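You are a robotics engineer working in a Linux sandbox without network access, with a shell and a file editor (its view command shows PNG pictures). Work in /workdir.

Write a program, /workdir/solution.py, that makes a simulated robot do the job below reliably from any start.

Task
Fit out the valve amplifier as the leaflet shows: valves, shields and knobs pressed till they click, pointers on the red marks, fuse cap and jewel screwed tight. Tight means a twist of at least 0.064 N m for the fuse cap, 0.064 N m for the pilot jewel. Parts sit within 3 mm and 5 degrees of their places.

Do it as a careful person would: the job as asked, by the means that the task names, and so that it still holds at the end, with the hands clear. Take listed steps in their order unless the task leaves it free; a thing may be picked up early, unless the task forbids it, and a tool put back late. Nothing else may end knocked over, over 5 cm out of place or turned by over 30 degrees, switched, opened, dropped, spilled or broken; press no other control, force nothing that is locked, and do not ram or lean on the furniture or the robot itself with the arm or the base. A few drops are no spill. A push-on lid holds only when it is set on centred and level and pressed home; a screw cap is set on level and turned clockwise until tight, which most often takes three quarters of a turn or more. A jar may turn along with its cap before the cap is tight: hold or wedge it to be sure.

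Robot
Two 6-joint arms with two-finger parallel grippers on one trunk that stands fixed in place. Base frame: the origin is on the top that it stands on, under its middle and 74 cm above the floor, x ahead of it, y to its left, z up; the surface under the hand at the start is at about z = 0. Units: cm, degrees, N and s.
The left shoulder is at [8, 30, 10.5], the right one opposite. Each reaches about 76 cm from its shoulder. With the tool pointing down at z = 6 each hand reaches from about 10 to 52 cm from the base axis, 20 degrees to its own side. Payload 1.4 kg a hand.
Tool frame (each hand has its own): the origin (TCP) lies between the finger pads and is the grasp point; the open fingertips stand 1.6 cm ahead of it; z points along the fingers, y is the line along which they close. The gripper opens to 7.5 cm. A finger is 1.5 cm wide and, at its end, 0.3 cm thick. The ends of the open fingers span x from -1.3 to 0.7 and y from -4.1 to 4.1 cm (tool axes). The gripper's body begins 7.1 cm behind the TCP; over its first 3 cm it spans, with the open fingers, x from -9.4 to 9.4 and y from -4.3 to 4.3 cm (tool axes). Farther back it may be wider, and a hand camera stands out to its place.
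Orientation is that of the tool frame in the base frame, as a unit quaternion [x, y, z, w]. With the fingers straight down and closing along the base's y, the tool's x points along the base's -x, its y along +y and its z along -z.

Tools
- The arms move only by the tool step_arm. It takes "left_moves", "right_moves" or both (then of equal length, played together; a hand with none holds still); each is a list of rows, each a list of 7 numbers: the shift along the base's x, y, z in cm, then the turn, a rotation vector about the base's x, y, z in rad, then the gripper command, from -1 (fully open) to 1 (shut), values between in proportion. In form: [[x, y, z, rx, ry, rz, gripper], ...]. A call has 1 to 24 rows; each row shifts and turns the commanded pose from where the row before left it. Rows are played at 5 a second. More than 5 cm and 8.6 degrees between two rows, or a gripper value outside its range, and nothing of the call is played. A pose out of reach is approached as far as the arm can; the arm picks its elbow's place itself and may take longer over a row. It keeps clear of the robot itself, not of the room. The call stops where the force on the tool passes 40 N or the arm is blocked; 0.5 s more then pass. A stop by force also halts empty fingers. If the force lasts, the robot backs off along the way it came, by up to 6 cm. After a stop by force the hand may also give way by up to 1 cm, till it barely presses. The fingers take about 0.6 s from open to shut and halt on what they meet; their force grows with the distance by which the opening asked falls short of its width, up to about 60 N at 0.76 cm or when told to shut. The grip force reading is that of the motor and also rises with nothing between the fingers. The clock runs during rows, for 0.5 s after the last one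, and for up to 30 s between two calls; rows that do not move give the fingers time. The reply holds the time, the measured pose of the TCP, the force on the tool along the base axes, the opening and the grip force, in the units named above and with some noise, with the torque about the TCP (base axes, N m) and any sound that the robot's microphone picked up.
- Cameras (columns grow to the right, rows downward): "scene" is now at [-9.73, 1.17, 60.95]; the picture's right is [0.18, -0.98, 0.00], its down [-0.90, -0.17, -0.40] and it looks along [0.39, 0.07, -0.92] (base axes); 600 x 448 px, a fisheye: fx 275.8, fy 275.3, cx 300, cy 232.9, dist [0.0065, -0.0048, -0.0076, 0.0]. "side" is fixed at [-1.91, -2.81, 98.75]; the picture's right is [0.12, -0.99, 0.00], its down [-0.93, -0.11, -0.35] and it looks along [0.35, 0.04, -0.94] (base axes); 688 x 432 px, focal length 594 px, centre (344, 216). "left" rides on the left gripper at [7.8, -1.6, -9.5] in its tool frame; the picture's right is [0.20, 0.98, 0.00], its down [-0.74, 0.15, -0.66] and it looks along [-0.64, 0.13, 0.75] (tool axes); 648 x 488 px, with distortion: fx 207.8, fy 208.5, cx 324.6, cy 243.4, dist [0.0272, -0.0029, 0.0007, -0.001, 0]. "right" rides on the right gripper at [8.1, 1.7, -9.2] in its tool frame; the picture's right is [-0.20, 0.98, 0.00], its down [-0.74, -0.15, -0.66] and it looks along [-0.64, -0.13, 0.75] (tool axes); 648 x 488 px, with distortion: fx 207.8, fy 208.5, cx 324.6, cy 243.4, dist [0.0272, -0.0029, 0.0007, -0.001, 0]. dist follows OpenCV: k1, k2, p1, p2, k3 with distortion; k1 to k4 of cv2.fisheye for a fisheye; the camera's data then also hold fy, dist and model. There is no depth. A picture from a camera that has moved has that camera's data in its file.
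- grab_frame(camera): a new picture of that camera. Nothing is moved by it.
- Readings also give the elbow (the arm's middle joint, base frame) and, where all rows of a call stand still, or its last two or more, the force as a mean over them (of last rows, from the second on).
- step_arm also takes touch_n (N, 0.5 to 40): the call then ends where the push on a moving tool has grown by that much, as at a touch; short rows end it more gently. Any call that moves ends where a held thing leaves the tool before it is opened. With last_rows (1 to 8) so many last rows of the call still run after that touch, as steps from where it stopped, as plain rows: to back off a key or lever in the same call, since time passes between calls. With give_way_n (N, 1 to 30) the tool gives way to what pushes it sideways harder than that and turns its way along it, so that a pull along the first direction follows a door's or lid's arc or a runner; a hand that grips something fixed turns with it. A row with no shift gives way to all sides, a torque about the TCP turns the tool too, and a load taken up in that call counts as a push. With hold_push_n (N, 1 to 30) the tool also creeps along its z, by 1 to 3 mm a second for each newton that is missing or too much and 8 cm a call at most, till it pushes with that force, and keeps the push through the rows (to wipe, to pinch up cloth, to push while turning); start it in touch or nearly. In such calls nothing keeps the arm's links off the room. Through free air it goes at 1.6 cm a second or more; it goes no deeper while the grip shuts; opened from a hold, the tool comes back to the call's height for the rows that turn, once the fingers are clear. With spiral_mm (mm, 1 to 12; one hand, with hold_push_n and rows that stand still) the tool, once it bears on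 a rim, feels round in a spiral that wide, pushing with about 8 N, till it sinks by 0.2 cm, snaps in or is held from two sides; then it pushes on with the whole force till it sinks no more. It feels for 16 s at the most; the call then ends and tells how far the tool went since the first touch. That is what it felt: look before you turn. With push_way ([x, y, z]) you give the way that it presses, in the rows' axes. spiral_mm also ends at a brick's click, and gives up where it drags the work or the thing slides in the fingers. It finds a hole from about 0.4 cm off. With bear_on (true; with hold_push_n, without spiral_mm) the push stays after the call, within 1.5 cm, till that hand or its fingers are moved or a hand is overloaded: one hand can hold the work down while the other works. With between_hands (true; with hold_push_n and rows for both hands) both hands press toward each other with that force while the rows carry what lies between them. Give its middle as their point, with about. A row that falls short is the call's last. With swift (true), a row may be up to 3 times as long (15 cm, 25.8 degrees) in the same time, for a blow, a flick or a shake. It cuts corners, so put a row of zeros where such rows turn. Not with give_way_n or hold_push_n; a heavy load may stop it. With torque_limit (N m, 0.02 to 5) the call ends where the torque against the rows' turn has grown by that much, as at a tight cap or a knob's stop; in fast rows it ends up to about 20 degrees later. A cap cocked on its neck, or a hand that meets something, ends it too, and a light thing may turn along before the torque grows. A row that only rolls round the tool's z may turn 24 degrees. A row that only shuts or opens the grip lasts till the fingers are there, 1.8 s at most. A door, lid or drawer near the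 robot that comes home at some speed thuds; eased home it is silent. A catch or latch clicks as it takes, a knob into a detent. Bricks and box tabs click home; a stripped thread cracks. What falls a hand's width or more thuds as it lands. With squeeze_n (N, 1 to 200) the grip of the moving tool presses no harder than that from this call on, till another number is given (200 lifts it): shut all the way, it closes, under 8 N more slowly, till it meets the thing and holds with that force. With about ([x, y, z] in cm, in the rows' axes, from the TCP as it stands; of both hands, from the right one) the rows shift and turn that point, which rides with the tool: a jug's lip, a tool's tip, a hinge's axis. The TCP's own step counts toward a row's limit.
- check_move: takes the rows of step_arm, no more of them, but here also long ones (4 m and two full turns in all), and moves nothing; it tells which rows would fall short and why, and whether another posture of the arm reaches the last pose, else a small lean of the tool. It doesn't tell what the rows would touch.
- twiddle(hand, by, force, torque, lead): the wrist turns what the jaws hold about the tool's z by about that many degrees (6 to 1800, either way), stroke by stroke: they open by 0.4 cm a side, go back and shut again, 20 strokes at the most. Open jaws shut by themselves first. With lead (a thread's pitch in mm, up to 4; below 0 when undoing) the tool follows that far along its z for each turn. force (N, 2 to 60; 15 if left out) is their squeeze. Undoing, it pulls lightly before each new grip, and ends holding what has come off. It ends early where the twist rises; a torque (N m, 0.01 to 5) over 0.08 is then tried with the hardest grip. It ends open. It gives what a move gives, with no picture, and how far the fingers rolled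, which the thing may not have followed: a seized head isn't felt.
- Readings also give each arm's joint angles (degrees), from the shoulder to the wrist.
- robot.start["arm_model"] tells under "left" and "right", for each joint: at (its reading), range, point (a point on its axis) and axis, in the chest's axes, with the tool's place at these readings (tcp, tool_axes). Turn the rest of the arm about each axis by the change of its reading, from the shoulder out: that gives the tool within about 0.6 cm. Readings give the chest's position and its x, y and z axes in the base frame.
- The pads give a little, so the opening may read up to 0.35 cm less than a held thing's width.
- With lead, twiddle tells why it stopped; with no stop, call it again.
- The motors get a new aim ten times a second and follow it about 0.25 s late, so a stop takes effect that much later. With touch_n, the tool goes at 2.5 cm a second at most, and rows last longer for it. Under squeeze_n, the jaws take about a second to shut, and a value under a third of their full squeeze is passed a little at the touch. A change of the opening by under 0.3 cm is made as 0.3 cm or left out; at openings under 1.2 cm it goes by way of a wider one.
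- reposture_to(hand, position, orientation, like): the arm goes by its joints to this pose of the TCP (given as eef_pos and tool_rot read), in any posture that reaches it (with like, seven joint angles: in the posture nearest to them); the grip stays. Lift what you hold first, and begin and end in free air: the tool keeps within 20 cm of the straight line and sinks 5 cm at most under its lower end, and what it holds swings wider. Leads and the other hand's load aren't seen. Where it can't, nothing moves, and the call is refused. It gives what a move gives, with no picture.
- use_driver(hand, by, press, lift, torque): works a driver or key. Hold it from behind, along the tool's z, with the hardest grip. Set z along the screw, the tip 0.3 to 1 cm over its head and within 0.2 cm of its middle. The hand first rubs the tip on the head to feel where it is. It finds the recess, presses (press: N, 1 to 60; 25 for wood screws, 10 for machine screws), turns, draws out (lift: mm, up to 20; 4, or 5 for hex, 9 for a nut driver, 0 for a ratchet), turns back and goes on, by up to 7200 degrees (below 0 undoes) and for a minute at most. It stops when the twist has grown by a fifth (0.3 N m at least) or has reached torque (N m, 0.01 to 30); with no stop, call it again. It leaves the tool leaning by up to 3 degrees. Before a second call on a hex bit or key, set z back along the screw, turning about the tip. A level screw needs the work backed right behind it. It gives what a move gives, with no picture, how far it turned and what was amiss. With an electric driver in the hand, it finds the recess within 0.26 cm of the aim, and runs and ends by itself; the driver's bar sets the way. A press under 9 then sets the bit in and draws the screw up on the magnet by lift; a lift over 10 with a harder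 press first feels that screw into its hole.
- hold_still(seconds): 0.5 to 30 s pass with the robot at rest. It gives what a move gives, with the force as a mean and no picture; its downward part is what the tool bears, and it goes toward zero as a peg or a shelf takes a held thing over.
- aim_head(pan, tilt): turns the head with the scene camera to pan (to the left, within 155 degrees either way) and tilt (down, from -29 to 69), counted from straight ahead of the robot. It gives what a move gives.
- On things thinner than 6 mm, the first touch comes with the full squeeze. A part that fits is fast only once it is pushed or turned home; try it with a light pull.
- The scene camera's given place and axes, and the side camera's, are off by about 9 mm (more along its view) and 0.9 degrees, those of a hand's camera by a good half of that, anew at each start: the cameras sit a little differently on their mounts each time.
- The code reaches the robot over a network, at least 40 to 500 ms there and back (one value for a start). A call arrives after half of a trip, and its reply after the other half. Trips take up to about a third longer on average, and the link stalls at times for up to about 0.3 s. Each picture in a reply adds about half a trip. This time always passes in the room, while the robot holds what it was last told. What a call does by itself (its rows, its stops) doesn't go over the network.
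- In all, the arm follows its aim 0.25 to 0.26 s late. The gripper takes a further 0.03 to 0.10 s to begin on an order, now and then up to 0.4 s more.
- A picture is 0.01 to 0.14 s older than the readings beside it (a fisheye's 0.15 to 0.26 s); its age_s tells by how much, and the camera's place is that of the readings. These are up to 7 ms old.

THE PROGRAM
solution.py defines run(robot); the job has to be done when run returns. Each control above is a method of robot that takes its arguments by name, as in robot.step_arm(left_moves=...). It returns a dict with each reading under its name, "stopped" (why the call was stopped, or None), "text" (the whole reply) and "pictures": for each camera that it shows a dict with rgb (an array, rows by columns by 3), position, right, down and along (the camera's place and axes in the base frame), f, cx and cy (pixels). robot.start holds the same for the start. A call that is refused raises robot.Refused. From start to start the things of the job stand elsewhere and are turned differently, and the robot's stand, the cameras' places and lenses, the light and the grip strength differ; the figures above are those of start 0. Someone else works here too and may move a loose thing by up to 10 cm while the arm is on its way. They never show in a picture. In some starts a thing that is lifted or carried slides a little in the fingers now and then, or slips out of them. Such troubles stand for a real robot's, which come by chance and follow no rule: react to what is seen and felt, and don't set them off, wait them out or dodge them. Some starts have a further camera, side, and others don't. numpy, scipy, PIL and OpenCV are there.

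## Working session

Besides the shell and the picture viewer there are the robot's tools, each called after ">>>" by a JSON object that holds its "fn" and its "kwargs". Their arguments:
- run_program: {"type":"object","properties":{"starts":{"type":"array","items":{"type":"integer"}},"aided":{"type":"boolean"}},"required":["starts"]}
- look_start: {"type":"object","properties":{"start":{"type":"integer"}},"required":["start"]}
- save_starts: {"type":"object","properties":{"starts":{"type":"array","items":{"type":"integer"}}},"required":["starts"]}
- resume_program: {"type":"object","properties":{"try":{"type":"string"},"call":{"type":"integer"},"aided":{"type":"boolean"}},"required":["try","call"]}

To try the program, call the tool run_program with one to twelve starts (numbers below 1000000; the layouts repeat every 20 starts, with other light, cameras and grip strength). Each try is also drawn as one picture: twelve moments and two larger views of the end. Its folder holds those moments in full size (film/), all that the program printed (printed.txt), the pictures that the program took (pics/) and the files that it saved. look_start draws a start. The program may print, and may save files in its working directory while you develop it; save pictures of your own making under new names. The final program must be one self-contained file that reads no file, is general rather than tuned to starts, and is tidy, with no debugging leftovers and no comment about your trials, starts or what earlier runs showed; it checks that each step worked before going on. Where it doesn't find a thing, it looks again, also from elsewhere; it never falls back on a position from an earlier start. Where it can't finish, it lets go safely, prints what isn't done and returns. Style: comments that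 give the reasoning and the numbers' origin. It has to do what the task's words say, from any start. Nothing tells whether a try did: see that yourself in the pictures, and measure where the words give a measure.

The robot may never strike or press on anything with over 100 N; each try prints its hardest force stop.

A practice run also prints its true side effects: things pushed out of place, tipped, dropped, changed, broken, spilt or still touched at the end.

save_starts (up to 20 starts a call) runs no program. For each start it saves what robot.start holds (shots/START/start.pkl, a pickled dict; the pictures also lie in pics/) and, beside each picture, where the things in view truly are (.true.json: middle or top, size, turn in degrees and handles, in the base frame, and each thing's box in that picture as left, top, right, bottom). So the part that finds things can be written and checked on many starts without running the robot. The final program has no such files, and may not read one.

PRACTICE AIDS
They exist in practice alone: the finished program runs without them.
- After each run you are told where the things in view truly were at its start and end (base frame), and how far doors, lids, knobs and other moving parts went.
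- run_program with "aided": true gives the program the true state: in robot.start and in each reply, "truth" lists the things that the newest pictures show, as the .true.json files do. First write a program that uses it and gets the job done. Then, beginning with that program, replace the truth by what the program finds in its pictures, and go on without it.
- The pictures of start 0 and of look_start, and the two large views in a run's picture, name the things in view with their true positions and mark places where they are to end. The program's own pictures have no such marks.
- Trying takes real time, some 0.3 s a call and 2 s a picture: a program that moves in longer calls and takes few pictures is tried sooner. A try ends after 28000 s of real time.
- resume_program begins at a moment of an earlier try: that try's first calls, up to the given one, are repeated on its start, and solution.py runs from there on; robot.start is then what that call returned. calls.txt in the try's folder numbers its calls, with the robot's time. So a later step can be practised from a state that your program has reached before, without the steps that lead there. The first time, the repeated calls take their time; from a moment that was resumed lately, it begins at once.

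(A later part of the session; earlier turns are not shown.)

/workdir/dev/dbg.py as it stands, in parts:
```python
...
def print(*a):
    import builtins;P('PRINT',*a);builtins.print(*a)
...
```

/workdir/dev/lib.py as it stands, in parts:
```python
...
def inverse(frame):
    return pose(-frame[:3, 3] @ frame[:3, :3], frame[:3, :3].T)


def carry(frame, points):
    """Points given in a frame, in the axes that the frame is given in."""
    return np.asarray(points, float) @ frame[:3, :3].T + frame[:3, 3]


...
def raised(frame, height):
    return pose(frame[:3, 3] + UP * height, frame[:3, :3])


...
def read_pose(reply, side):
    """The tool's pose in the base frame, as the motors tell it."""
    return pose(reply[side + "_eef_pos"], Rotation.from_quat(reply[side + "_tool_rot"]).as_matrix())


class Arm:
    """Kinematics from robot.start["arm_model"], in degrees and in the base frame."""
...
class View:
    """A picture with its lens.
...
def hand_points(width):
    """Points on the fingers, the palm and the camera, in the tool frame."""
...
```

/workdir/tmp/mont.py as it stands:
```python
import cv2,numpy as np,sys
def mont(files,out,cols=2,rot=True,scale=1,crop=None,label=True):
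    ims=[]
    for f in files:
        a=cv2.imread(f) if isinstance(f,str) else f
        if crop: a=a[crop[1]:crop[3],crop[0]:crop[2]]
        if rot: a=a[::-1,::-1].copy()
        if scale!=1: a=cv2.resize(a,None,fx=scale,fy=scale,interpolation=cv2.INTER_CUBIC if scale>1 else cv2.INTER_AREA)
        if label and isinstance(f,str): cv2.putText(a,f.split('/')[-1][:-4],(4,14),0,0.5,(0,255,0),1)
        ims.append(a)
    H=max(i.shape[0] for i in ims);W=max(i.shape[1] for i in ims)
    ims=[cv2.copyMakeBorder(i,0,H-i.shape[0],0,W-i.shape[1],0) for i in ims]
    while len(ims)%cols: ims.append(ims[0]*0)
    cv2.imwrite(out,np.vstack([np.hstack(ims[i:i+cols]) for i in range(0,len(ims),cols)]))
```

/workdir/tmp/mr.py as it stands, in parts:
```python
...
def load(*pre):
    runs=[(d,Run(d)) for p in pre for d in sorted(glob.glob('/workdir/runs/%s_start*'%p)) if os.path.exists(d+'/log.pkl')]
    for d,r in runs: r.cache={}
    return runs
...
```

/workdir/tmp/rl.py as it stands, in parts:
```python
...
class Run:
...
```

```bash
cd /workdir; grep -l check_move dev/* tmp/*.py 2>/dev/null; grep -c "robot's body" runs/*/out.txt runs/*/printed.txt 2>/dev/null | grep -v ":0"; head -5 runs/023_start68/calls.txt | cut -c1-300; sed -n 650,654p runs/023_start68/calls.txt | cut -c1-400; cat tmp/dry.py
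```

```text
dev/s6.py
runs/009_start5/out.txt:3
runs/023_start48/out.txt:4
runs/023_start68/out.txt:4
runs/022_start48/printed.txt:1
runs/023_start48/printed.txt:2
runs/023_start68/printed.txt:2
1 1.8 s step_arm
2 3.6 s step_arm
3 5.0 s aim_head
4 5.1 s grab_frame
5 10.4 s step_arm
650 1288.4 s step_arm
651 1288.5 s grab_frame
652 1289.9 s step_arm
653 1290.7 s reposture_to
654 1290.8 s grab_frame
# kinematic dry run of the whole Job with ideal vision: finds planning failures. usage: dry.py first last [-v] [-m]
import sys,pickle,json,time,types,traceback;sys.path.insert(0,'/workdir/dev')
import lib
from lib import *
np.set_printoptions(precision=1,suppress=True,linewidth=200)
V='-v' in sys.argv;MOVE='-m' in sys.argv;WIDE='-w' in sys.argv
NOM=[(RECTIFIER,2,24.5,-4.82,0),(POWER,8.5,24.5,-4.82,0),(POWER,8.5,31,-4.82,0)]+[(PREAMP,9,-23.5-5*k,-5.4,0) for k in range(3)]+[(SHIELD,1.5,-21.5-6.2*k,-5.4,0) for k in range(3)]+[(FUSE,2,31,-5.4,0),(CAP,-5.7,30,-5.4,0),(JEWEL,-5.7,23.5,-5.4,0)]+[(KNOB,-5.6,y,-5.4,a) for y,a in((-21.2,35),(-27.5,-50),(-33.6,15))]
START={s:pickle.load(open(f'/workdir/shots/{s}/start.pkl','rb')) for s in (0,5,7,9)}
PLACES=[(33.3,2.1,-1),(32.6,1.5,1),(32.5,2,0),(27.5,-2.6,-1),(28.2,1.7,-2),(27.5,-3,0),(32.5,7,0),(32.5,-3,0),(32.8,5.4,1)]
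class W: pass
class Fake:
    class Refused(Exception): pass
    def __init__(s,start):
        s.start=start;s.arm={k:Arm(start,k) for k in('left','right')};s.cmd={k:read_pose(start,k) for k in s.arm}
        s.q={k:s.arm[k].solve(s.cmd[k],np.array(start[k+'_joint angles'])[Arm.JOINTS]) for k in s.arm};s.w={k:7.5 for k in s.arm};s.turned=0
    def reply(s,text='',stopped=None):
        r=dict(text=text,stopped=stopped)
        for k,a in s.arm.items():
            T=a.forward(s.q[k]);r[k+'_eef_pos']=T[:3,3];r[k+'_tool_rot']=Rotation.from_matrix(T[:3,:3]).as_quat();r[k+'_joint angles']=np.insert(s.q[k],2,0);r[k+'_gripper_width']=s.w[k]
        return r
    def step_arm(s,left_moves=None,right_moves=None,**o):
        k='left' if left_moves else 'right';h=W.job.hands[k=='right'];W.calls+=1
        for row in left_moves or right_moves:
            T=nudged(s.cmd[k],np.array(row[:6]));q=s.arm[k].solve(T,s.q[k])
            if q is None or (q<s.arm[k].low-.1).any() or (q>s.arm[k].high+.1).any(): W.note('LIMIT',k,q);return s.reply('out of reach')
            a=h.apart(q,s.q[h.other.side])
            if a<W.apart[0]: W.apart=(a,W.step)
            if a<-3 and a<h.apart(s.q[k],s.q[h.other.side]): return s.reply('out of reach (the arm would meet the other arm')
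            if W.step!='prep' and not np.allclose(row[:6],0):
                g=h.gap(carry(h.calibration.tool(k,T,q),hand_points(round(max(s.w[k],.5),1))),[x for x in W.job.obstacles.posts if x is W.target or x==W.seat or (x is not W.target and isinstance(x,tuple) and W.target and np.linalg.norm(W.target.frame[:2,3]-x)<1) or (isinstance(x,Part) and seat_under(x.frame[:3,3]))])
                if g<W.gap[0]: W.gap=(g,W.step,k)
            if 'torque_limit' in o:
                if s.turned>=720: return s.reply('','torque')
                s.turned-=np.degrees(row[5])
            s.cmd[k],s.q[k]=T,q;s.w[k]=max((1-row[6])*3.75,W.width if row[6]>.99 else 0)
        return s.reply('heard: snap' if W.force>20 else '')
    def reposture_to(s,hand,**k): s.cmd[hand]=s.arm[hand].forward(s.q[hand]);return s.reply()
def wrapm(cls,name):
    def deco(f):
        old=getattr(cls,name);setattr(cls,name,lambda self,*a,**k:f(old,self,*a,**k))
    return deco
def true_at(part,reach):
    return next((t for t in W.true if t.kind is part.kind.becomes and spacing(t,part)<reach+.1),None)
def look(h):
    v=View(START[0]['pictures'][h.side]);v.marks=30;v.frame=h.true()@h.calibration.seat(h.side);v.fingers=[(x.true(),x.width) for x in(h,h.other)];return v
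Hand.look=look
def seen_share(j,view,t):
    o=Obstacles();o.posts={x:(*x.frame[:2,3],x.kind.radius,x.frame[2,3]+x.kind.length) for x in W.true if x is not t};known=j.hiding(t.kind,t.frame[:3,3],[p for p in j.loose if spacing(p,t)<1])
    a=t.kind.at_rest.outline(view,t.frame[None],known)[-1];b=t.kind.at_rest.outline(view,t.frame[None],lambda p,v:known(p,v)|o.hide(p,v.frame[:3,3]))[-1]
    return b.mean()/max(a.mean(),.4)
Calibration.learn_fingertips=lambda *a:None
Job.find_chassis=lambda j:j.calibration.set_chassis(*W.place,.3)
Job.measure=lambda j,h,seat:(h.true()@h.held)[:3,3]
Job.has_left=lambda j,v,p:true_at(p,.7) is None and j.shows(v,p)
def sight(j,views,part,reach,*a):
    t=true_at(part,reach);return (part.frame if t is None or not t.kind.twists else t.frame),(0 if not t else .8 if len(views)>1 else .62*seen_share(j,views[0],t))
Job.sight=sight
lib.find_parts=lambda views,kind,grid,hide:[Part(kind,t.frame.copy(),.6+.1*(kind.least_score>.45)) for t in W.true if t.kind is kind and abs(t.frame[2,3]-grid[0,0,2])<.1 and grid[...,1].min()<t.frame[1,3]<grid[...,1].max() and grid[...,0].min()<t.frame[0,3]<grid[...,0].max()]
lib.print=lambda *a:W.note(*a)
@wrapm(Hand,'press')
def _(old,h,goal,forces):
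    h.need_joints(goal);h.clicks=1;h.stopped=None;return True
@wrapm(Job,'grasp')
def _(old,j,part,hand,kind,tilt,twist,heading,wary):
    W.width=kind.width;W.target=part
    near=[p for p in j.loose if not p.kind.racked and p.frame[2,3]<-5 and spacing(p,part)<9 and true_at(p,1)]
    if W.moves and near and W.rng.random()<(.5 if kind is PREAMP else .2):
        p=part if part in near and W.rng.random()<.6 else near[W.rng.integers(len(near))]
        W.moves-=1;t=true_at(p,1);o=Obstacles();o.posts={k:v for k,v in j.obstacles.posts.items() if k is not p};o.posts.update({k:(x,y,2.0,RACK_Z) for k,(x,y) in enumerate([(9,y) for y in np.arange(-34,-22.9,1)]+[(x,y) for x in(1.5,5,9) for y in(24,27.5,31.5)])})
        while t:
            q=t.frame[:3,3]+yaw(W.rng.uniform(0,360))[:,0]*W.rng.uniform(3,9.5);pts=q+t.kind.hull()*[1.3,1.3,1];pts[:,2]=np.maximum(pts[:,2],MAT_Z+1.2)
            if o.gap(pts)>.5 and -11<q[0]<14 and abs(q[1])<39: t.frame=pose(q,t.frame[:3,:3]);W.note('moved',t.kind.name,q[:2],quiet=True);break
    r=old(j,part,hand,kind,tilt,twist,heading,wary)
    if r:
        W.true.remove(true_at(part,1));o=Obstacles();o.posts={x:(*x.frame[:2,3],x.kind.radius,x.frame[2,3]+x.kind.length) for x in W.true if x.frame[2,3]<-4}
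        g=o.gap(carry(part.frame@kind.grip(tilt,twist),hand_points(kind.opening())[hand_points(kind.opening())[:,2]<-.5]))
        if g<0: W.note('BUMP %.1f'%g)
    W.note('grasp',hand.side,kind.name,tilt,round(heading),r,quiet=True);return r
@wrapm(Job,'let_go')
def _(old,j,hand,frame):
    W.true.append(Part(hand.part.kind.becomes,frame));old(j,hand,frame)
@wrapm(Job,'set_down')
def _(old,j,hand,spot): W.note('set_down',spot[:3,3],quiet=True);W.parks+=1;old(j,hand,spot)
@wrapm(Job,'fit')
def _(old,j,kind,seat):
    W.step=kind.name+str(seat[1]);W.seat=seat;W.note('==',W.step,quiet=True);old(j,kind,seat);W.true.pop()
@wrapm(Job,'tighten')
def _(old,j,kind,seat): j.robot.robot_turned=0;j.robot.turned=0;W.step='tighten '+kind.name;W.width=2;old(j,kind,seat)
@wrapm(Job,'__init__')
def _(old,j,robot):
    old(j,robot);W.job=j;c=j.calibration;n=48;sp=np.sqrt(np.diag(c.cover))[:n];c.state[:n]=W.rng.normal(size=n)*sp*.8
    for f in c.FIRST.values(): c.state[f+18:f+24]=0
def trial(seed):
    W.rng=rng=np.random.default_rng(seed);W.notes=[]
    def note(*a,quiet=False):
        t=' '.join(map(str,a))
        if V: sys.stdout.write('   '+t+'\n')
        if not quiet or t.startswith('moved'): W.notes.append(t if quiet else '[%s] %s'%(W.step,t))
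    W.note=note;W.place=np.array(PLACES[seed%len(PLACES)])+rng.normal(size=3)*.3
    if WIDE: W.place=np.array([rng.uniform(27,34),rng.uniform(-4,7.5),rng.uniform(-3,3)])
    W.true=[Part(k,standing(np.array([x,y])+rng.normal(size=2)*.1,z,a)) for k,x,y,z,a in NOM]
    W.calls=W.force=W.width=W.parks=0;W.apart=(9,'');W.gap=(9,'','');W.step='prep';W.target=W.seat=None;W.moves=1*MOVE;t=time.time()
    try: run(Fake(START[(0,5,7,9)[seed%4]]))
    except Exception: W.notes.append(traceback.format_exc())
    ok=W.notes[-1].endswith('All parts are fitted.')
    sys.stdout.write('%s %d %s calls %d parks %d apart %.1f %s gap %.1f %s %s %.0fs %s\n'%('ok  ' if ok else 'FAIL',seed,W.place,W.calls,W.parks,*W.apart,*W.gap,time.time()-t,' | '.join(W.notes[:-1] if ok else W.notes)));sys.stdout.flush()
if __name__=='__main__':
    for seed in range(int(sys.argv[1]),int(sys.argv[2])): trial(seed)
```

```bash
cd /workdir; cat dev/p1_core.py; sed -n 1,130p dev/p3_parts.py
```

```text
"""Fits out the valve amplifier in the leaflet's order.

The head camera finds the chassis, and the hand cameras find the loose parts by their edges. The
arms' readings are millimetres and degrees off, while some seats leave under a millimetre of play.
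So each picture from a hand is placed by the print on the panel, which also teaches a model of the
arms' errors. One hand brings a part over its seat, the other watches from the side, and the part
is lowered once both cameras see it centred. Push fits are pressed till their click is heard; the
fuse cap and the jewel are turned till the torque rises.

The sizes of the amplifier, its parts and the fingers are taken from the cameras' pictures of them.
Where the amplifier and the parts stand is found by looking.

Lengths are in cm and poses are 4 x 4 matrices. Unless said otherwise they are in the chassis frame:
its origin is the middle of the panel, x is toward the transformers, y to the left and z up.
"""

import base64
import contextlib
import dataclasses
import functools
import itertools
import re
import zlib

import cv2
import numpy as np
from scipy.spatial.transform import Rotation

# ---------------------------------------------------------------------------------------------
# Poses, arms and cameras
# ---------------------------------------------------------------------------------------------

UP = np.array([0.0, 0.0, 1.0])
PANEL_HEIGHT = 6.52  # over the table; the chassis stands on the job board
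TABLE_Z, MAT_Z, RACK_Z = -PANEL_HEIGHT, -5.4, -3.7  # the table, the board's mat, the racks' top


class Failed(Exception):
    """A step didn't work; the text tells what is amiss."""


def unit(v):
    return v / (np.linalg.norm(v, axis=-1, keepdims=True) + 1e-12)


def turn(vector):
    """The rotation matrix for a rotation vector."""
    return cv2.Rodrigues(np.asarray(vector, float))[0]


def yaw(degrees):
    return turn(UP * np.radians(degrees))


def wrap(degrees):
    return (degrees + 180) % 360 - 180


def pose(place, rotation=np.eye(3)):
    result = np.eye(4)
    result[:3, :3], result[:3, 3] = rotation, place
    return result


def inverse(frame):
    return pose(-frame[:3, 3] @ frame[:3, :3], frame[:3, :3].T)


def carry(frame, points):
    """Points given in a frame, in the axes that the frame is given in."""
    return np.asarray(points, float) @ frame[:3, :3].T + frame[:3, 3]


def nudged(frame, step):
    """The frame shifted by step[:3] and turned about its own origin by step[3:], in outer axes."""
    return pose(frame[:3, 3] + step[:3], turn(step[3:]) @ frame[:3, :3])


def step_between(first, second):
    """The step by which the first frame is nudged onto the second."""
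    rotation = Rotation.from_matrix(second[:3, :3] @ first[:3, :3].T)
    return np.r_[second[:3, 3] - first[:3, 3], rotation.as_rotvec()]


def raised(frame, height):
    return pose(frame[:3, 3] + UP * height, frame[:3, :3])


def pointing(tilt, heading):
    """Tool axes with the fingers `tilt` degrees off straight down, toward `heading`, jaws level."""
    return yaw(heading) @ turn([0, -np.radians(tilt), 0]) @ np.diag([-1.0, 1.0, -1.0])


def read_pose(reply, side):
    """The tool's pose in the base frame, as the motors tell it."""
    return pose(reply[side + "_eef_pos"], Rotation.from_quat(reply[side + "_tool_rot"]).as_matrix())


class Arm:
    """Kinematics from robot.start["arm_model"], in degrees and in the base frame."""

    JOINTS = [0, 1, 3, 4, 5, 6]  # the third of the seven readings never moves

    def __init__(self, start, side):
        model, chest = start["arm_model"][side], np.array(start["chest position"])
        self.at = np.array(model["at"])[self.JOINTS]
        self.low, self.high = np.array(model["range"])[self.JOINTS].T
        self.points = np.array(model["point"])[self.JOINTS] + chest
        self.axes = unit(np.array(model["axis"])[self.JOINTS])
        axes = Rotation.from_matrix(np.array(model["tool_axes"]).T).as_matrix()
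        self.tool = pose(np.array(model["tcp"]) + chest, axes)
        self.foot = self.points[0]

    def chain(self, joints):
        """The tool's pose, and a point on each joint's axis with its direction."""
        frame, points, axes = np.eye(4), [], []
        for point, axis, angle in zip(self.points, self.axes, np.radians(joints - self.at)):
            points.append(frame[:3, :3] @ point + frame[:3, 3])
            axes.append(frame[:3, :3] @ axis)
            rotation = turn(axis * angle)
            frame = frame @ pose(point - rotation @ point, rotation)
        return frame @ self.tool, np.array(points), np.array(axes)

    def forward(self, joints):
        return self.chain(joints)[0]

    def jacobian(self, joints, at):
        """Shift (cm) of the point `at` and turn (rad), for one radian of each joint."""
        _, points, axes = self.chain(joints)
        return np.vstack([np.cross(axes, at - points).T, axes.T])

    def solve(self, goal, joints):
        """Joint angles for a pose, or None. A radian counts as 20 cm, about the hand's length."""
        weight = np.array([1, 1, 1, 20, 20, 20.0])
        joints = np.array(joints, float)
        for _ in range(25):
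            frame, points, axes = self.chain(joints)
            error = step_between(frame, goal) * weight
            if np.abs(error).max() < 2e-3:
                return joints
            slope = np.vstack([np.cross(axes, frame[:3, 3] - points).T, axes.T * 20])
            change = np.linalg.solve(slope.T @ slope + 0.02 * np.eye(6), slope.T @ error)
            joints += np.degrees(change) * min(1, 0.5 / np.abs(change).max())
        return None

    def room(self, joints):
        """Degrees to the nearest joint limit; the stretched elbow (at about 15) counts as one."""
        if joints is None:
            return -90.0
        return min((joints - self.low).min(), (self.high - joints).min(), joints[2] - 22)

    def weight_torques(self, joints):
        """Rough torque (N m) of the links' weight on each joint: it only shapes the sag."""
        frame, points, axes = self.chain(joints)
        middles = [(points[1] + points[2]) / 2, (points[2] + points[3]) / 2,
                   frame[:3, 3] - 11 * frame[:3, 2]]
        newtons = [15, 10, 12]  # upper arm, forearm and hand
        return np.array([sum(newtons[k] * np.cross(middles[k] - points[j], -UP) @ axes[j] / 100
                             for k in range(max(min(j, 3) - 1, 0), 3)) for j in range(6)])


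class View:
    """A picture with its lens.

    The camera (x right, y down) is said to be at `given` in the base frame; `frame` is where it
    truly is in the chassis frame, once that is known.
    """

    def __init__(self, picture):
        self.rgb = np.asarray(picture["rgb"], np.float32)
        self.focal = np.array([picture["f"], picture.get("fy", picture["f"])], float)
        self.centre = np.array([picture["cx"], picture["cy"]], float)
        self.dist = np.array(picture.get("dist", np.zeros(5)), float)
        self.fisheye = picture.get("model") == "fisheye"
        axes = np.array([picture["right"], picture["down"], picture["along"]], float).T
        self.given = pose(picture["position"], Rotation.from_matrix(axes).as_matrix())
        self.frame = self.given
        self.marks = 0  # how many marks of the panel's print placed this view
        self.fingers = []  # tool pose and opening of each hand that may hide things
        self.fields = {}

    def pixels(self, points, frame=None):
        """Where points show in the picture, by OpenCV's two lens models."""
        frame = self.frame if frame is None else frame
        local = (np.asarray(points, float) - frame[:3, 3]) @ frame[:3, :3]
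        if self.fisheye:
            radius = np.hypot(local[..., 0], local[..., 1]) + 1e-9
            angle = np.arctan2(radius, local[..., 2])
            bent = angle * np.polyval(np.r_[self.dist[::-1], 1], angle ** 2)
            return local[..., :2] * (bent / radius)[..., None] * self.focal + self.centre
        k1, k2, p1, p2, k3 = self.dist
        depth = np.maximum(local[..., 2], 1e-3)
        x, y = local[..., 0] / depth, local[..., 1] / depth
        r2 = np.minimum(x * x + y * y, 5)  # beyond the picture's corners the polynomial folds back
        gain = 1 + r2 * (k1 + r2 * (k2 + r2 * k3))
        bent = np.stack([x * gain + 2 * p1 * x * y + p2 * (r2 + 2 * x * x),
                         y * gain + p1 * (r2 + 2 * y * y) + 2 * p2 * x * y], -1)
        return bent * self.focal + self.centre

    def pixel_slopes(self, points, frame):
        """Pixels, and how they move with a small step (see nudged) of the camera."""
        pixels = self.pixels(points, frame)
        moved = [self.pixels(points, nudged(frame, step)) for step in 1e-5 * np.eye(6)]
        return pixels, (np.stack(moved, -1) - pixels[..., None]) / 1e-5

    def inside(self, pixels, margin=2):
        size = np.array(self.rgb.shape[1::-1]) - 1
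        return ((pixels > margin) & (pixels < size - margin)).all(-1)

    def sample(self, pixels, image=None, how=cv2.INTER_CUBIC):
        """The picture (or an image of its size) at an array of pixels with two leading axes."""
        where = np.clip(pixels, -10, 5000).astype(np.float32)
        image = self.rgb if image is None else image
        return cv2.remap(image, where, None, how, borderMode=cv2.BORDER_REPLICATE)

    def edge_field(self, blur):
        """Toward the brighter side at each pixel, in the colour that changes most there.

        The length is near 1 on a clear edge and near 0 where only grain (about 3 grey levels)
        changes the picture, so that a glare counts no more than any other edge.
        """
        if blur not in self.fields:
            smooth = cv2.GaussianBlur(self.rgb, (0, 0), blur)
            slopes = np.stack(np.gradient(smooth, axis=(1, 0)), -1)
            strongest = (slopes ** 2).sum(-1).argmax(-1)
            slope = np.take_along_axis(slopes, strongest[..., None, None], 2)[:, :, 0]
            floor = (1.6 + 0.018 * smooth.mean(-1, keepdims=True)) / (blur + 0.3)
            self.fields[blur] = slope / np.sqrt((slope ** 2).sum(-1, keepdims=True) + floor ** 2)
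        return self.fields[blur]


def level_grid(x_range, y_range, z, per_cm):
    """Points of a level plane as a map seen from the robot: rows toward -x, columns toward -y."""
    xs = x_range[1] - (np.arange(round((x_range[1] - x_range[0]) * per_cm)) + 0.5) / per_cm
    ys = y_range[1] - (np.arange(round((y_range[1] - y_range[0]) * per_cm)) + 0.5) / per_cm
    return np.stack(np.broadcast_arrays(xs[:, None], ys[None, :], z), -1)


# ---------------------------------------------------------------------------------------------
# The parts, and finding them by their edges
# ---------------------------------------------------------------------------------------------

HALF_TURN = pose(np.zeros(3), yaw(180))
DARK, ANY, LIGHT = 1, 0, -1  # the shade inside an edge, which runs anticlockwise round that inside


def sides(shade, low, high):
    """Both outlines of a round piece from (radius, z) to (radius, z), as rows of an edge table.

    A row holds a point, the edge's direction there and its shade; x is toward the camera. From
    about eight radii away the outline lies 83 degrees round from the front.
    """
    low, high = np.array(low), np.array(high)
    count = max(3, round(np.linalg.norm(high - low) / 0.4))
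    rows = []
    for share in (np.arange(count) + 0.5) / count:
        (radius, z), (outward, upward) = low + share * (high - low), unit(high - low)
        for way in (1, -1):
            out = yaw(83 * way)[:, 0]
            rows.append([*(radius * out + z * UP), *(way * (outward * out + upward * UP)), shade])
    return rows


def arc(shade, radius, z, first=-70, last=70):
    """A piece of a ring, in degrees from the front."""
    count = max(6, round(np.radians(last - first) * radius / 0.3))
    turns = [yaw(angle) for angle in np.linspace(first, last, count)]
    return [[*(radius * axes[:, 0] + z * UP), *axes[:, 1], shade] for axes in turns]


def strip(shade, z, *corners, pitch=0.22):
    """Straight level edges from corner to corner; these turn with the part, not with the camera."""
    rows = []
    for first, second in itertools.pairwise(np.array(corners, float)):
        count = max(2, round(np.linalg.norm(second - first) / pitch))
        for share in (np.arange(count) + 0.5) / count:
            rows.append([*(first + share * (second - first)), z, *unit(second - first), 0, shade])
    return rows


def facing(frames, view):
    """The cosine of the angle from each frame's x to the camera."""
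    return (unit(view.frame[:3, 3] - frames[..., :3, 3]) * frames[..., :3, 0]).sum(-1)


class Shape:
    """The edges that a part shows, in its own frame: z up its axis from its lowest point."""

    def __init__(self, rings, dome=None, strips=(), lie=None):
        self.rings, self.strips = np.reshape(rings, (-1, 7)), np.reshape(strips, (-1, 7))
        self.dome = dome  # (shade, radius, height, z of its widest ring)
        self.lie = lie  # for a part on its side: its own frame in an upright one under its middle
        self.size = len(self.rings) + len(self.strips) + 12 * bool(dome)

    def edges(self, eyes):
        """Points, directions and shades as seen from each of the eyes (in the part's frame)."""
        table = np.repeat(self.rings[None], len(eyes), 0)
        distance = np.hypot(eyes[:, :1], eyes[:, 1:2])
        if self.dome:  # its outline is half an ellipse that leans back the higher the eye is
            shade, radius, height, z = self.dome
            rise = np.arctan2((eyes[:, 2:] - z) / height, distance / radius)
            back, up = -radius * np.sin(rise), height * np.cos(rise)
            angles = np.linspace(0.15, 2.99, 12)
            sin, cos = np.sin(angles), np.cos(angles)
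            rows = np.broadcast_arrays(back * sin, radius * cos, z + up * sin,
                                       back * cos, -radius * sin, up * cos, shade)
            table = np.concatenate([table, np.stack(rows, -1)], 1)
        cos, sin = eyes[:, :1] / distance, eyes[:, 1:2] / distance
        for x, y in ((0, 1), (3, 4)):
            table[..., x], table[..., y] = (cos * table[..., x] - sin * table[..., y],
                                            sin * table[..., x] + cos * table[..., y])
        table = np.concatenate([table, np.repeat(self.strips[None], len(eyes), 0)], 1)
        return table[..., :3], table[..., 3:6], table[0, :, 6]

    def outline(self, view, frames, hide):
        """The edges of the part at several poses: points, pixels, outward normals, shades, and
        whether each is in sight; hide(points, view) tells which aren't."""
        if self.lie is not None:  # the end toward the eye counts as its top
            ahead = facing(frames, view)[:, None, None] > 0
            frames = frames @ np.where(ahead, self.lie, HALF_TURN @ self.lie)
        back = frames[:, :3, :3].transpose(0, 2, 1)
        eyes = ((view.frame[:3, 3] - frames[:, None, :3, 3]) @ frames[:, :3, :3])[:, 0]
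        points, ways, shades = self.edges(eyes)
        points = points @ back + frames[:, None, :3, 3]
        pixels = view.pixels(points)
        along = unit(view.pixels(points + 0.01 * ways @ back) - pixels)
        shown = view.inside(pixels, 4) & ~hide(points, view)
        return points, pixels, along[..., ::-1] * [-1, 1], shades, shown

    def evidence(self, view, frames, hide, blur):
        """For each pose: how many edge points the picture bears out, and how many it shows."""
        sums = []
        for first in range(0, len(frames), 2000):  # in lots, to spare the memory
            _, pixels, normals, shades, shown = self.outline(view, frames[first:first + 2000], hide)
            field = view.sample(pixels, view.edge_field(blur), cv2.INTER_LINEAR)
            sums.append([(edge_agreement(field, normals, shades) * shown).sum(1), shown.sum(1)])
        return np.hstack(sums)

    def score(self, views, frames, hide, blur=0.7):
        """How well the pictures' edges agree with each pose: 0 on average, near 1 at best.

        A pose that shows under 40 % of its edges can't get full marks from those few.
        """
        agreed, shown = sum(self.evidence(view, frames, hide, blur) for view in views)
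        return agreed / np.maximum(shown, 0.4 * self.size * len(views))

    def fit(self, views, frame, cover, hide):
        """The pose near `frame` that puts the edges on the pictures' edges, finer than a pixel.

        `cover` is the covariance of the step (see nudged) from `frame` to the true pose.
        """
        expected = frame
        for width in (1.6, 1.2, 0.9, 0.7, 0.7):
            normal = np.linalg.inv(cover)
            pull = normal @ step_between(frame, expected)
            for view in views:
                points, pixels, normals, shades, shown = self.outline(view, frame[None], hide)
                points, pixels, normals = points[0], pixels[0], normals[0]
                miss, weight = nearest_edges(view, pixels, normals, shades, width)
                weight *= shown[0] / 0.7 ** 2  # neighbours share errors: good to 0.7 pixels only
                own = carry(inverse(frame), points)
                moved = [carry(nudged(frame, step), own) for step in 1e-4 * np.eye(6)]
                slope = ((view.pixels(moved) - pixels) * normals).sum(-1).T / 1e-4
                normal = normal + slope.T @ (weight[:, None] * slope)
                pull = pull + slope.T @ (weight * miss)
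            frame = nudged(frame, np.linalg.solve(normal, pull))
        return frame
```

```bash
cd /workdir; cat dev/s6.py | head -60; cat tmp/rl.py | head -50; grep -n "robot's body" -B6 runs/023_start48/out.txt | cut -c1-220 | head -60
```

```text
import pickle
np.set_printoptions(precision=2,suppress=True,linewidth=200)
OUT=open('out.txt','w');LOG=[]
def P(*a): print(*a,file=OUT,flush=True)
def run(robot):
    st=robot.start
    arms={h:Arm(st,h) for h in('left','right')}
    seats={h:inverse(pose(st[h+'_eef_pos'],Rotation.from_quat(st[h+'_tool_rot']).as_matrix()))@View(st['pictures'][h]).given for h in arms}
    C=Calibration(arms,seats);t=st['truth'][0];C.set_chassis(*t['centre'][:2],t['yaw']+90,.5)
    O=Obstacles(C);H={h:Hand(robot,h,C,O) for h in arms};H['left'].other=H['right'];H['right'].other=H['left']
    for y in(24.5,31): q=carry(C.chassis(),[8.5,y,0]);O.posts[y]=(q[0],q[1],1.7,11)
    L=H['left'];G=C.chassis()@pose([-2,4,6],pointing(20,-40));L.travel(G);q0=L.need_joints(G)
    steps=[]
    for d in list(np.arange(0,1.61,.1))+list(np.arange(1.5,-1.61,-.1))+list(np.arange(-1.4,1.6,.2)):
        L.play_joints([q0+d]*2);v=L.look() if abs(d*10%4)<.01 or abs(d*10%4-4)<.01 else None
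        P('%.1f'%d,L.joints-q0,L.force,L.reply['left_moment'],'' if v is None else step_between(G,L.true())*[1,1,1,57,57,57]-step_between(G,L.read)*[1,1,1,57,57,57]);steps.append((d,L.joints-q0))
    for k in range(3):
        L.note(robot.hold_still(seconds=1.0));P('hold',L.joints-q0)
    rng=np.random.default_rng(0);res=[]
    L.travel(C.chassis()@pose([-6,22,8.5],pointing(20,0)))
    for k in range(260):
        r=rng.uniform(10,27);az=rng.uniform(-70,40);T=pose(L.arm.foot*[1,1,0]+yaw(az)[:,0]*r+UP*rng.uniform(2.5,18),pointing(rng.uniform(0,45),az+rng.uniform(-70,70)))
        q=L.arm.solve(T,L.joints)
        if L.arm.room(q)<1: continue
        txt=robot.check_move(left_moves=[[*map(float,step_between(L.command,T)),-1]])['text'];res.append((q,T,txt))
        if k<25: P(round(r),T[2,3].round(),txt)
    pickle.dump((steps,res),open('log.pkl','wb'))
import sys,pickle,json,glob,os;sys.path.insert(0,'/workdir/dev');sys.path.insert(0,'/workdir/tmp')
from lib import *
from mont import mont
np.set_printoptions(precision=2,suppress=True,linewidth=200)
KINDS={k.name:k for k in (RECTIFIER,POWER,PREAMP,SHIELD,FUSE,CAP,JEWEL,KNOB)}
class Run:
    def __init__(s,d):
        s.d=d=d if '/' in d else '/workdir/runs/'+d;s.log=pickle.load(open(d+'/log.pkl','rb'));s.v={l['n']:l for l in s.log if l['what']=='view'}
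        s.pics={side:[(f,json.load(open(f))) for f in sorted(glob.glob(d+'/pics/*_%s.json'%side),key=lambda f:int(os.path.basename(f).split('_')[0]))[1:]] for side in('left','right')}
        s.file={}
        for side in s.pics:
            ls=[l for l in s.v.values() if l['side']==side];it=iter(s.pics[side])
            for l in ls:
                for f,j in it:
                    if np.abs(np.array(j['position'])-l['given'][:3,3]).max()<1e-3: s.file[l['n']]=(f,j);break
    def view(s,n):
        f,j=s.file[n];l=s.v[n];v=View(dict(j,rgb=cv2.imread(f[:-5]+'.png')[...,::-1]));v.frame=l['frame'];v.marks=l['marks'];v.fingers=l['fingers'];v.posts=l['posts'];v.n=n;v.side=l['side'];v.file=f[:-5]+'.png';return v
    def events(s,*what): return [l for l in s.log if l['what'] in what]
def hider(floor,near):
    def hide(points,view):
        o=Obstacles();o.posts={i:p for i,p in enumerate(view.posts) if np.linalg.norm(p[:2]-near[:2])>1.2}
        eye=view.frame[:3,3];h=(points[...,2]<floor)|o.hide(points,eye)
        for t,w in view.fingers: h|=behind_fingers(points,eye,t,w)
        return h
    return hide
def draw(v,S,T,hide,size=300,text='',zoom=.65,dots=True):
    p,u,n,sh,shown=S.outline(v,T[None],hide);u=u[0];c=(u.min(0)+u.max(0))/2;half=max((u.max(0)-u.min(0)).max()*zoom,18);k=size/(2*half)
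    M=np.array([[-k,0,size/2+k*c[0]],[0,-k,size/2+k*c[1]]]);a=cv2.warpAffine(v.rgb,M,(size,size),flags=cv2.INTER_CUBIC)
    a=(255*(np.clip(a,0,255)/255)**.65).astype(np.uint8)[...,::-1].copy()
    if dots:
      for q,s in zip(u@M[:,:2].T+M[:,2],shown[0]): cv2.circle(a,(int(q[0]*16),int(q[1]*16)),18,(0,255,0) if s else (0,0,255),-1,cv2.LINE_AA,4)
    cv2.putText(a,text,(2,12),0,.42,(0,255,255),1);return a
242- 1142    after (array([ -2.2 , -12.2 ,   0.33]), np.float64(-3.0), 0)
243- 1142 == pointer knob (-5.3, 5.8) call 568 cpu 156
244- 1142  grasp right 5 32  [ -5.64 -21.14  -5.4 ]
245- 1149    sight 570 marks [34] score 0.69 at [ -5.67 -21.17  -5.43] moved [-0.03 -0.03 -0.03] tilt 0.0 yaw 34.6 | err [-0.    0.04 -0.01] tilt 0 yaw 35.0
246- 1154     settle x2 [0.   0.02 0.03] lead [ 0.17  0.54  0.09 -0.28  0.29  0.23]
247- 1154    sight 573 marks [30] score 0.65 at [ -5.64 -21.14  -5.47] moved [ 0.02  0.03 -0.04] tilt 0.0 yaw 35.0 | err [ 0.02  0.07 -0.05] tilt 0 yaw 35.0
248: 1156    ! 574 step_arm ["right hand out of reach, approached as far as the arm can: row 3 (row 3: the arm would meet the robot's body; short by 0.3 cm and 0.0 degrees)"]
249: 1157 PRINT Trying again: the right arm was stopped: out of reach, approached as far as the arm can: row 3 (row 3: the arm would meet the robot's body; short by 0.3 cm and 0.0 degrees).
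--
301- 1299    check 664 marks [15, 32] score 0.7 at [-5.3   0.02  0.27] moved [ 0.    0.02 -0.01] tilt 0.0 yaw -1.5 | err [-0.1   0.02 -0.01] tilt 0 yaw 0.0
302- 1299 == pointer knob (-5.3, -5.8) call 664 cpu 183
303- 1299  grasp right 25 16  [ -5.65 -33.56  -5.4 ]
304- 1307    sight 667 marks [0] score 0.7 at [ -5.68 -33.71  -5.39] moved [-0.03 -0.14  0.01] tilt 0.0 yaw 14.3 | err [ 0.01 -0.16  0.03] tilt 0 yaw 15.0
305- 1310     settle x1 [-0.   -0.07  0.03] lead [ 0.21  0.6   0.28 -0.37  0.55  0.51]
306- 1310    sight 669 marks [0] score 0.73 at [ -5.7  -33.67  -5.37] moved [-0.02  0.04  0.02] tilt 0.0 yaw 14.0 | err [-0.01 -0.12  0.05] tilt 0 yaw 15.0
307: 1312    ! 670 step_arm ["right hand out of reach, approached as far as the arm can: row 3 (row 3: the arm would meet the robot's body; short by 0.5 cm and 0.0 degrees)"]
308: 1312 PRINT Trying again: the right arm was stopped: out of reach, approached as far as the arm can: row 3 (row 3: the arm would meet the robot's body; short by 0.5 cm and 0.0 degrees).
```

```bash
cd /workdir/tmp; cat > q40.py <<'E'
from rl import *
steps,res=pickle.load(open('/workdir/runs/009_start5/log.pkl','rb'))
st=pickle.load(open('/workdir/shots/5/start.pkl','rb'));A=Arm(st,'left');R=Arm(st,'right')
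def own(A,T,w):
    P=hand_points(w);p=carry(T,P)-A.foot*[1,1,0];p[:,2]=np.maximum(p[:,2]-10.5,0);d=np.linalg.norm(p,axis=1);return d.min(),P[d.argmin()],carry(T,P)[d.argmin()]-A.foot*[1,1,0]
rows=[]
for q,T,txt in res:
    d,p,b=own(A,T,7.5)
    if d<10: rows.append((d,p,b,re.sub(r'\s+',' ',txt)[:150]))
for r in sorted(rows,key=lambda r:r[0]):
    if r[0]>4: print('%.1f'%r[0],r[1],r[2],r[3][:130])
seat=inverse(read_pose(st,'right'))@View(st['pictures']['right']).given
for d,ns in(('023_start48',(573,669)),('023_start68',(651,659))):
    r=Run(d)
    for n in ns:
        T=r.v[n]['given']@inverse(seat)
        for dz in(0,1,2,2.5,4): print(d,n,dz,*own(R,raised(T,-dz),1.8),T[:3,3])
E
python3 q40.py
```

```text
4.1 [ 0.75  5.37 -5.3 ] [ 3.43  1.67 12.03] left hand would fall short: row 1 (row 1: the arm would meet the robot's body; short by 6.1 cm and 29.0 degrees; no clear posture 
4.1 [ 10.   -3.2 -10.5] [ 3.68 -1.87  8.61] left hand would fall short: row 1 (row 1: the arm would meet the robot's body; short by 3.9 cm and 11.0 degrees; no clear posture 
4.3 [ 7.8  3.2 -8.3] [ 2.07 -3.73  9.12] every row is in reach
4.3 [ 10.    3.2 -10.5] [ 3.36  0.61 13.13] every row is in reach
4.6 [ 0.75 -5.75 -7.  ] [ 4.48  1.26 10.26] left hand would fall short: row 1 (row 1: the arm would meet the robot's body; short by 9.0 cm and 51.0 degrees; no clear posture 
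4.8 [ 7.8  3.2 -8.3] [ 2.75 -3.85 11.37] every row is in reach
4.9 [ 10.   -3.2 -10.5] [ 4.94 -0.11  8.93] left hand would fall short: row 1 (row 1: the arm would meet the robot's body; short by 5.7 cm and 36.0 degrees; no clear posture 
4.9 [ 7.8  3.2 -8.3] [-0.58  0.43 15.39] every row is in reach
5.1 [ 10.   -3.2 -10.5] [ 1.78  2.72 14.43] left hand would fall short: row 1 (row 1: the arm would meet the robot's body; short by 8.8 cm and 8.0 degrees; no clear posture r
5.3 [ 10.   -3.2 -10.5] [ 2.89 -2.43 14.2 ] left hand would fall short: row 1 (row 1: the arm would meet the robot's body; short by 2.0 cm and 8.0 degrees; no clear posture r
5.3 [ 10.    3.2 -10.5] [ 3.29 -4.   11.63] every row is in reach
5.4 [ 10.    3.2 -10.5] [ 1.02 -1.49 15.64] every row is in reach
5.6 [ 10.    3.2 -10.5] [ 4.06 -3.85  8.76] every row is in reach
5.6 [ 10.   -3.2 -10.5] [ 0.7   5.41 11.83] left hand would fall short: row 1 (row 1: the arm would meet the robot's body; short by 11.6 cm and 6.0 degrees; another posture o
5.6 [ 3.5 -4.3 -7.1] [ 5.26  0.69 12.44] left hand would fall short: row 1 (row 1: the arm would meet the robot's body; short by 6.7 cm and 23.0 degrees; another posture o
5.8 [ 10.    3.2 -10.5] [ 1.63  0.64 16.  ] every row is in reach
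5.8 [ 0.75 -4.86 -3.  ] [ 2.5  -4.48 13.18] left hand would fall short: row 1 (row 1: the arm would meet the robot's body; short by 0.3 cm and 3.0 degrees; no clear posture r
5.8 [ 0.75 -5.75 -7.  ] [ 5.45 -2.08  8.96] left hand would fall short: row 1 (row 1: the arm would meet the robot's body; short by 8.3 cm and 53.0 degrees; no clear posture 
5.9 [ 7.8  3.2 -8.3] [-0.42  0.72 16.35] every row is in reach
6.0 [ 10.    0.  -10.5] [ 4.37 -4.08 10.12] left hand would fall short: row 1 (row 1: the arm would meet the robot's body; short by 2.2 cm and 14.0 degrees; no clear posture 
6.1 [ 7.8 -3.2 -8.3] [ 3.82  3.65 13.5 ] left hand would fall short: row 1 (row 1: the arm would meet the robot's body; short by 7.7 cm and 5.0 degrees; no clear posture r
6.2 [ 10.    0.  -10.5] [ 5.27  3.3  10.2 ] left hand would fall short: row 1 (row 1: the arm would meet the robot's body; short by 6.7 cm and 12.0 degrees; no clear posture 
6.3 [ 7.8  3.2 -8.3] [-0.74 -2.09 16.36] every row is in reach
6.3 [ 10.   -3.2 -10.5] [ 1.1   4.67 14.54] left hand would fall short: row 1 (row 1: the arm would meet the robot's body; short by 8.6 cm and 2.0 degrees; another posture of
6.6 [ 10.   -3.2 -10.5] [ 4.32 -2.06 15.11] left hand would fall short: row 1 (row 1: the arm would meet the robot's body; short by 2.4 cm and 4.0 degrees; no clear posture r
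6.7 [ 3.5  4.3 -7.1] [ 6.02  0.25 13.34] every row is in reach
6.7 [ 7.8  3.2 -8.3] [-1.12  0.   17.07] every row is in reach
6.7 [ 7.8  0.  -8.3] [ 0.23 -0.24 17.17] every row is in reach
6.7 [ 10.    3.2 -10.5] [ 1.69 -4.57 15.08] every row is in reach
6.7 [ 10.   -3.2 -10.5] [3.65 5.68 9.02] left hand would fall short: row 1 (row 1: the arm would meet the robot's body; short by 7.8 cm and 16.0 degrees; another posture o
6.8 [ 7.8 -3.2 -8.3] [ 5.61  3.82 10.3 ] left hand would fall short: row 1 (row 1: the arm would meet the robot's body; short by 8.1 cm and 27.0 degrees; another posture o
6.9 [ 10.   -3.2 -10.5] [ 0.93 -3.33 16.49] every row is in reach
7.0 [ 0.75  4.64 -2.  ] [ 5.02 -4.07 13.08] every row is in reach
7.0 [ 7.8  3.2 -8.3] [ 4.17 -0.26 16.12] every row is in reach
7.0 [ 10.    0.  -10.5] [ 5.69 -4.09  3.97] left hand would fall short: row 1 (row 1: the arm would meet the robot's body; short by 1.2 cm and 3.0 degrees; no clear posture r
7.0 [ 10.    3.2 -10.5] [ 5.67 -4.11 11.17] every row is in reach
7.1 [ 10.    0.  -10.5] [ 0.41 -0.84 17.58] every row is in reach
7.2 [ 0.75 -4.42 -1.  ] [ 1.51 -6.85 11.95] every row is in reach
7.2 [ 10.   -3.2 -10.5] [ 1.11  1.67 17.39] every row is in reach
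7.2 [ 7.8  3.2 -8.3] [ 3.38 -6.4  10.64] every row is in reach
7.3 [ 3.5  4.3 -7.1] [ 2.21 -4.19 16.02] every row is in reach
7.4 [ 10.    3.2 -10.5] [ 4.65 -3.85 14.77] every row is in reach
7.4 [ 3.5 -4.3 -7.1] [ 5.72  4.74 10.56] left hand would fall short: row 1 (row 1: the arm would meet the robot's body; short by 10.9 cm and 16.0 degrees; another posture 
7.4 [ 7.8 -3.2 -8.3] [ 3.32  0.05 17.14] every row is in reach
7.5 [0.75 4.05 1.6 ] [ 6.62  2.74 12.66] every row is in reach
7.5 [ 10.   -3.2 -10.5] [7.4  1.18 9.05] left hand would fall short: row 1 (row 1: the arm would meet the robot's body; short by 2.7 cm and 9.0 degrees; another posture of
7.6 [ 10.   -3.2 -10.5] [ 6.04  3.66 13.19] every row is in reach
7.6 [ 10.   -3.2 -10.5] [6.46 3.92 6.88] left hand would fall short: row 1 (row 1: the arm would meet the robot's body; short by 8.2 cm and 13.0 degrees; another posture o
7.7 [ 10.   -3.2 -10.5] [ 7.53 -1.35  5.74] left hand would fall short: row 1 (row 1: the arm would meet the robot's body; short by 5.4 cm and 10.0 degrees; another posture o
7.7 [ 10.    0.  -10.5] [ 6.41 -4.28  8.08] every row is in reach
7.7 [ 10.    3.2 -10.5] [ 4.46 -3.48 15.77] every row is in reach
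7.8 [ 10.    3.2 -10.5] [ 7.28 -1.04 13.06] every row is in reach
8.0 [ 10.    3.2 -10.5] [ 6.95 -4.    7.48] every row is in reach
8.0 [ 10.   -3.2 -10.5] [ 7.06  2.75 13.12] every row is in reach
8.2 [ 10.    3.2 -10.5] [ 5.92 -2.94 15.39] every row is in reach
8.3 [ 10.    3.2 -10.5] [ 3.13 -1.47 18.02] every row is in reach
8.4 [ 10.    3.2 -10.5] [ 1.75 -3.08 18.17] every row is in reach
8.7 [ 0.75 -5.75 -7.  ] [ 7.56  3.87 12.27] left hand would fall short: row 1 (row 1: the arm would meet the robot's body; short by 9.8 cm and 34.0 degrees; another posture o
8.7 [ 10.   -3.2 -10.5] [ 6.64  0.66 16.15] every row is in reach
8.8 [ 10.    3.2 -10.5] [ 1.75 -7.8  14.07] every row is in reach
8.8 [ 7.8  3.2 -8.3] [ 0.39 -2.42 18.94] every row is in reach
8.8 [ 10.    3.2 -10.5] [ 7.3   1.48 15.22] every row is in reach
8.8 [ 10.   -3.2 -10.5] [ 7.95 -2.36 13.48] every row is in reach
8.8 [ 7.8  3.2 -8.3] [ 2.86 -4.63 17.45] every row is in reach
8.9 [ 10.    3.2 -10.5] [8.87 0.49 9.49] every row is in reach
8.9 [ 10.   -3.2 -10.5] [ 2.46 -1.85 18.86] every row is in reach
8.9 [ 10.    3.2 -10.5] [ 5.75 -4.68 15.49] every row is in reach
8.9 [ 10.    0.  -10.5] [ 8.92  0.15 11.06] every row is in reach
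9.0 [ 0.75  4.64 -2.  ] [ 8.68 -0.89 12.56] every row is in reach
9.2 [ 7.8  3.2 -8.3] [ 2.49 -0.2  19.35] every row is in reach
9.2 [ 10.   -3.2 -10.5] [ 3.53 -7.92 13.63] every row is in reach
9.2 [ 0.75  4.42 -1.  ] [ 7.36 -3.98 14.4 ] every row is in reach
9.3 [ 10.   -3.2 -10.5] [ 8.33  4.02 10.26] every row is in reach
9.3 [ 0.75 -4.05  1.6 ] [ 7.69 -4.42 13.13] every row is in reach
9.4 [0.75 4.05 1.6 ] [ 7.06  5.37 13.48] every row is in reach
9.4 [0.75 4.12 0.8 ] [ 7.67 -4.16 13.99] every row is in reach
9.4 [ 10.    3.2 -10.5] [ 8.35 -4.36  8.82] every row is in reach
9.4 [ 10.    3.2 -10.5] [ 3.71 -8.33 12.94] every row is in reach
9.5 [ 0.75  4.86 -3.  ] [ 8.97  1.72 13.06] every row is in reach
9.5 [ 10.    0.  -10.5] [ 2.47 -6.06 17.42] every row is in reach
9.5 [ 0.75 -4.64 -2.  ] [ 3.11 -8.7  12.91] every row is in reach
9.7 [ 7.8  3.2 -8.3] [ 6.19 -3.32 17.23] every row is in reach
9.7 [ 10.    3.2 -10.5] [ 5.44 -8.09  8.75] every row is in reach
9.7 [ 10.   -3.2 -10.5] [ 4.24  1.53 19.14] every row is in reach
9.8 [ 7.8 -3.2 -8.3] [ 2.72  7.68 15.96] every row is in reach
9.8 [ 7.8 -3.2 -8.3] [ 4.16 -3.45 18.73] every row is in reach
9.9 [ 10.   -3.2 -10.5] [ 5.45 -2.82 18.25] every row is in reach
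023_start48 573 0 7.695483613117114 [ 10.    3.2 -10.5] [ 5.06  2.6  15.68] [ 21.39 -24.38   5.44]
023_start48 573 1 7.060702735098428 [ 10.    3.2 -10.5] [ 5.06  2.6  14.68] [ 21.39 -24.38   5.44]
023_start48 573 2 6.518172917858104 [ 10.    3.2 -10.5] [ 5.06  2.6  13.68] [ 21.39 -24.38   5.44]
023_start48 573 2.5 6.2891259904644174 [ 10.    3.2 -10.5] [ 5.06  2.6  13.18] [ 21.39 -24.38   5.44]
023_start48 573 4 5.809706389693342 [ 10.    3.2 -10.5] [ 5.06  2.6  11.68] [ 21.39 -24.38   5.44]
023_start48 669 0 6.138169424840329 [ 10.    3.2 -10.5] [ 1.97 -5.78 11.12] [ 21.67 -35.95   5.37]
023_start48 669 1 6.1063127204866765 [ 10.    3.2 -10.5] [ 1.97 -5.78 10.12] [ 21.67 -35.95   5.37]
023_start48 669 2 6.1063127204866765 [ 10.    3.2 -10.5] [ 1.97 -5.78  9.12] [ 21.67 -35.95   5.37]
023_start48 669 2.5 6.1063127204866765 [ 10.    3.2 -10.5] [ 1.97 -5.78  8.62] [ 21.67 -35.95   5.37]
023_start48 669 4 6.1063127204866765 [ 10.    3.2 -10.5] [ 1.97 -5.78  7.12] [ 21.67 -35.95   5.37]
023_start68 651 0 6.303157526706665 [ 10.    3.2 -10.5] [ 1.93 -5.98 10.99] [ 21.66 -35.96   5.31]
023_start68 651 1 6.284394484962928 [ 10.    3.2 -10.5] [ 1.93 -5.98  9.99] [ 21.66 -35.96   5.31]
023_start68 651 2 6.284394484962928 [ 10.    3.2 -10.5] [ 1.93 -5.98  8.99] [ 21.66 -35.96   5.31]
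023_start68 651 2.5 6.284394484962928 [ 10.    3.2 -10.5] [ 1.93 -5.98  8.49] [ 21.66 -35.96   5.31]
023_start68 651 4 6.284394484962928 [ 10.    3.2 -10.5] [ 1.93 -5.98  6.99] [ 21.66 -35.96   5.31]
023_start68 659 0 7.071930586278681 [ 10.    3.2 -10.5] [ 2.75 -5.84 13.39] [ 21.98 -36.13   6.63]
023_start68 659 1 6.725135581005395 [ 10.    3.2 -10.5] [ 2.75 -5.84 12.39] [ 21.98 -36.13   6.63]
023_start68 659 2 6.514805825860478 [ 10.    3.2 -10.5] [ 2.75 -5.84 11.39] [ 21.98 -36.13   6.63]
023_start68 659 2.5 6.465316553081221 [ 10.    3.2 -10.5] [ 2.75 -5.84 10.89] [ 21.98 -36.13   6.63]
023_start68 659 4 6.4533989931611355 [ 10.    3.2 -10.5] [ 2.75 -5.84  9.39] [ 21.98 -36.13   6.63]
```

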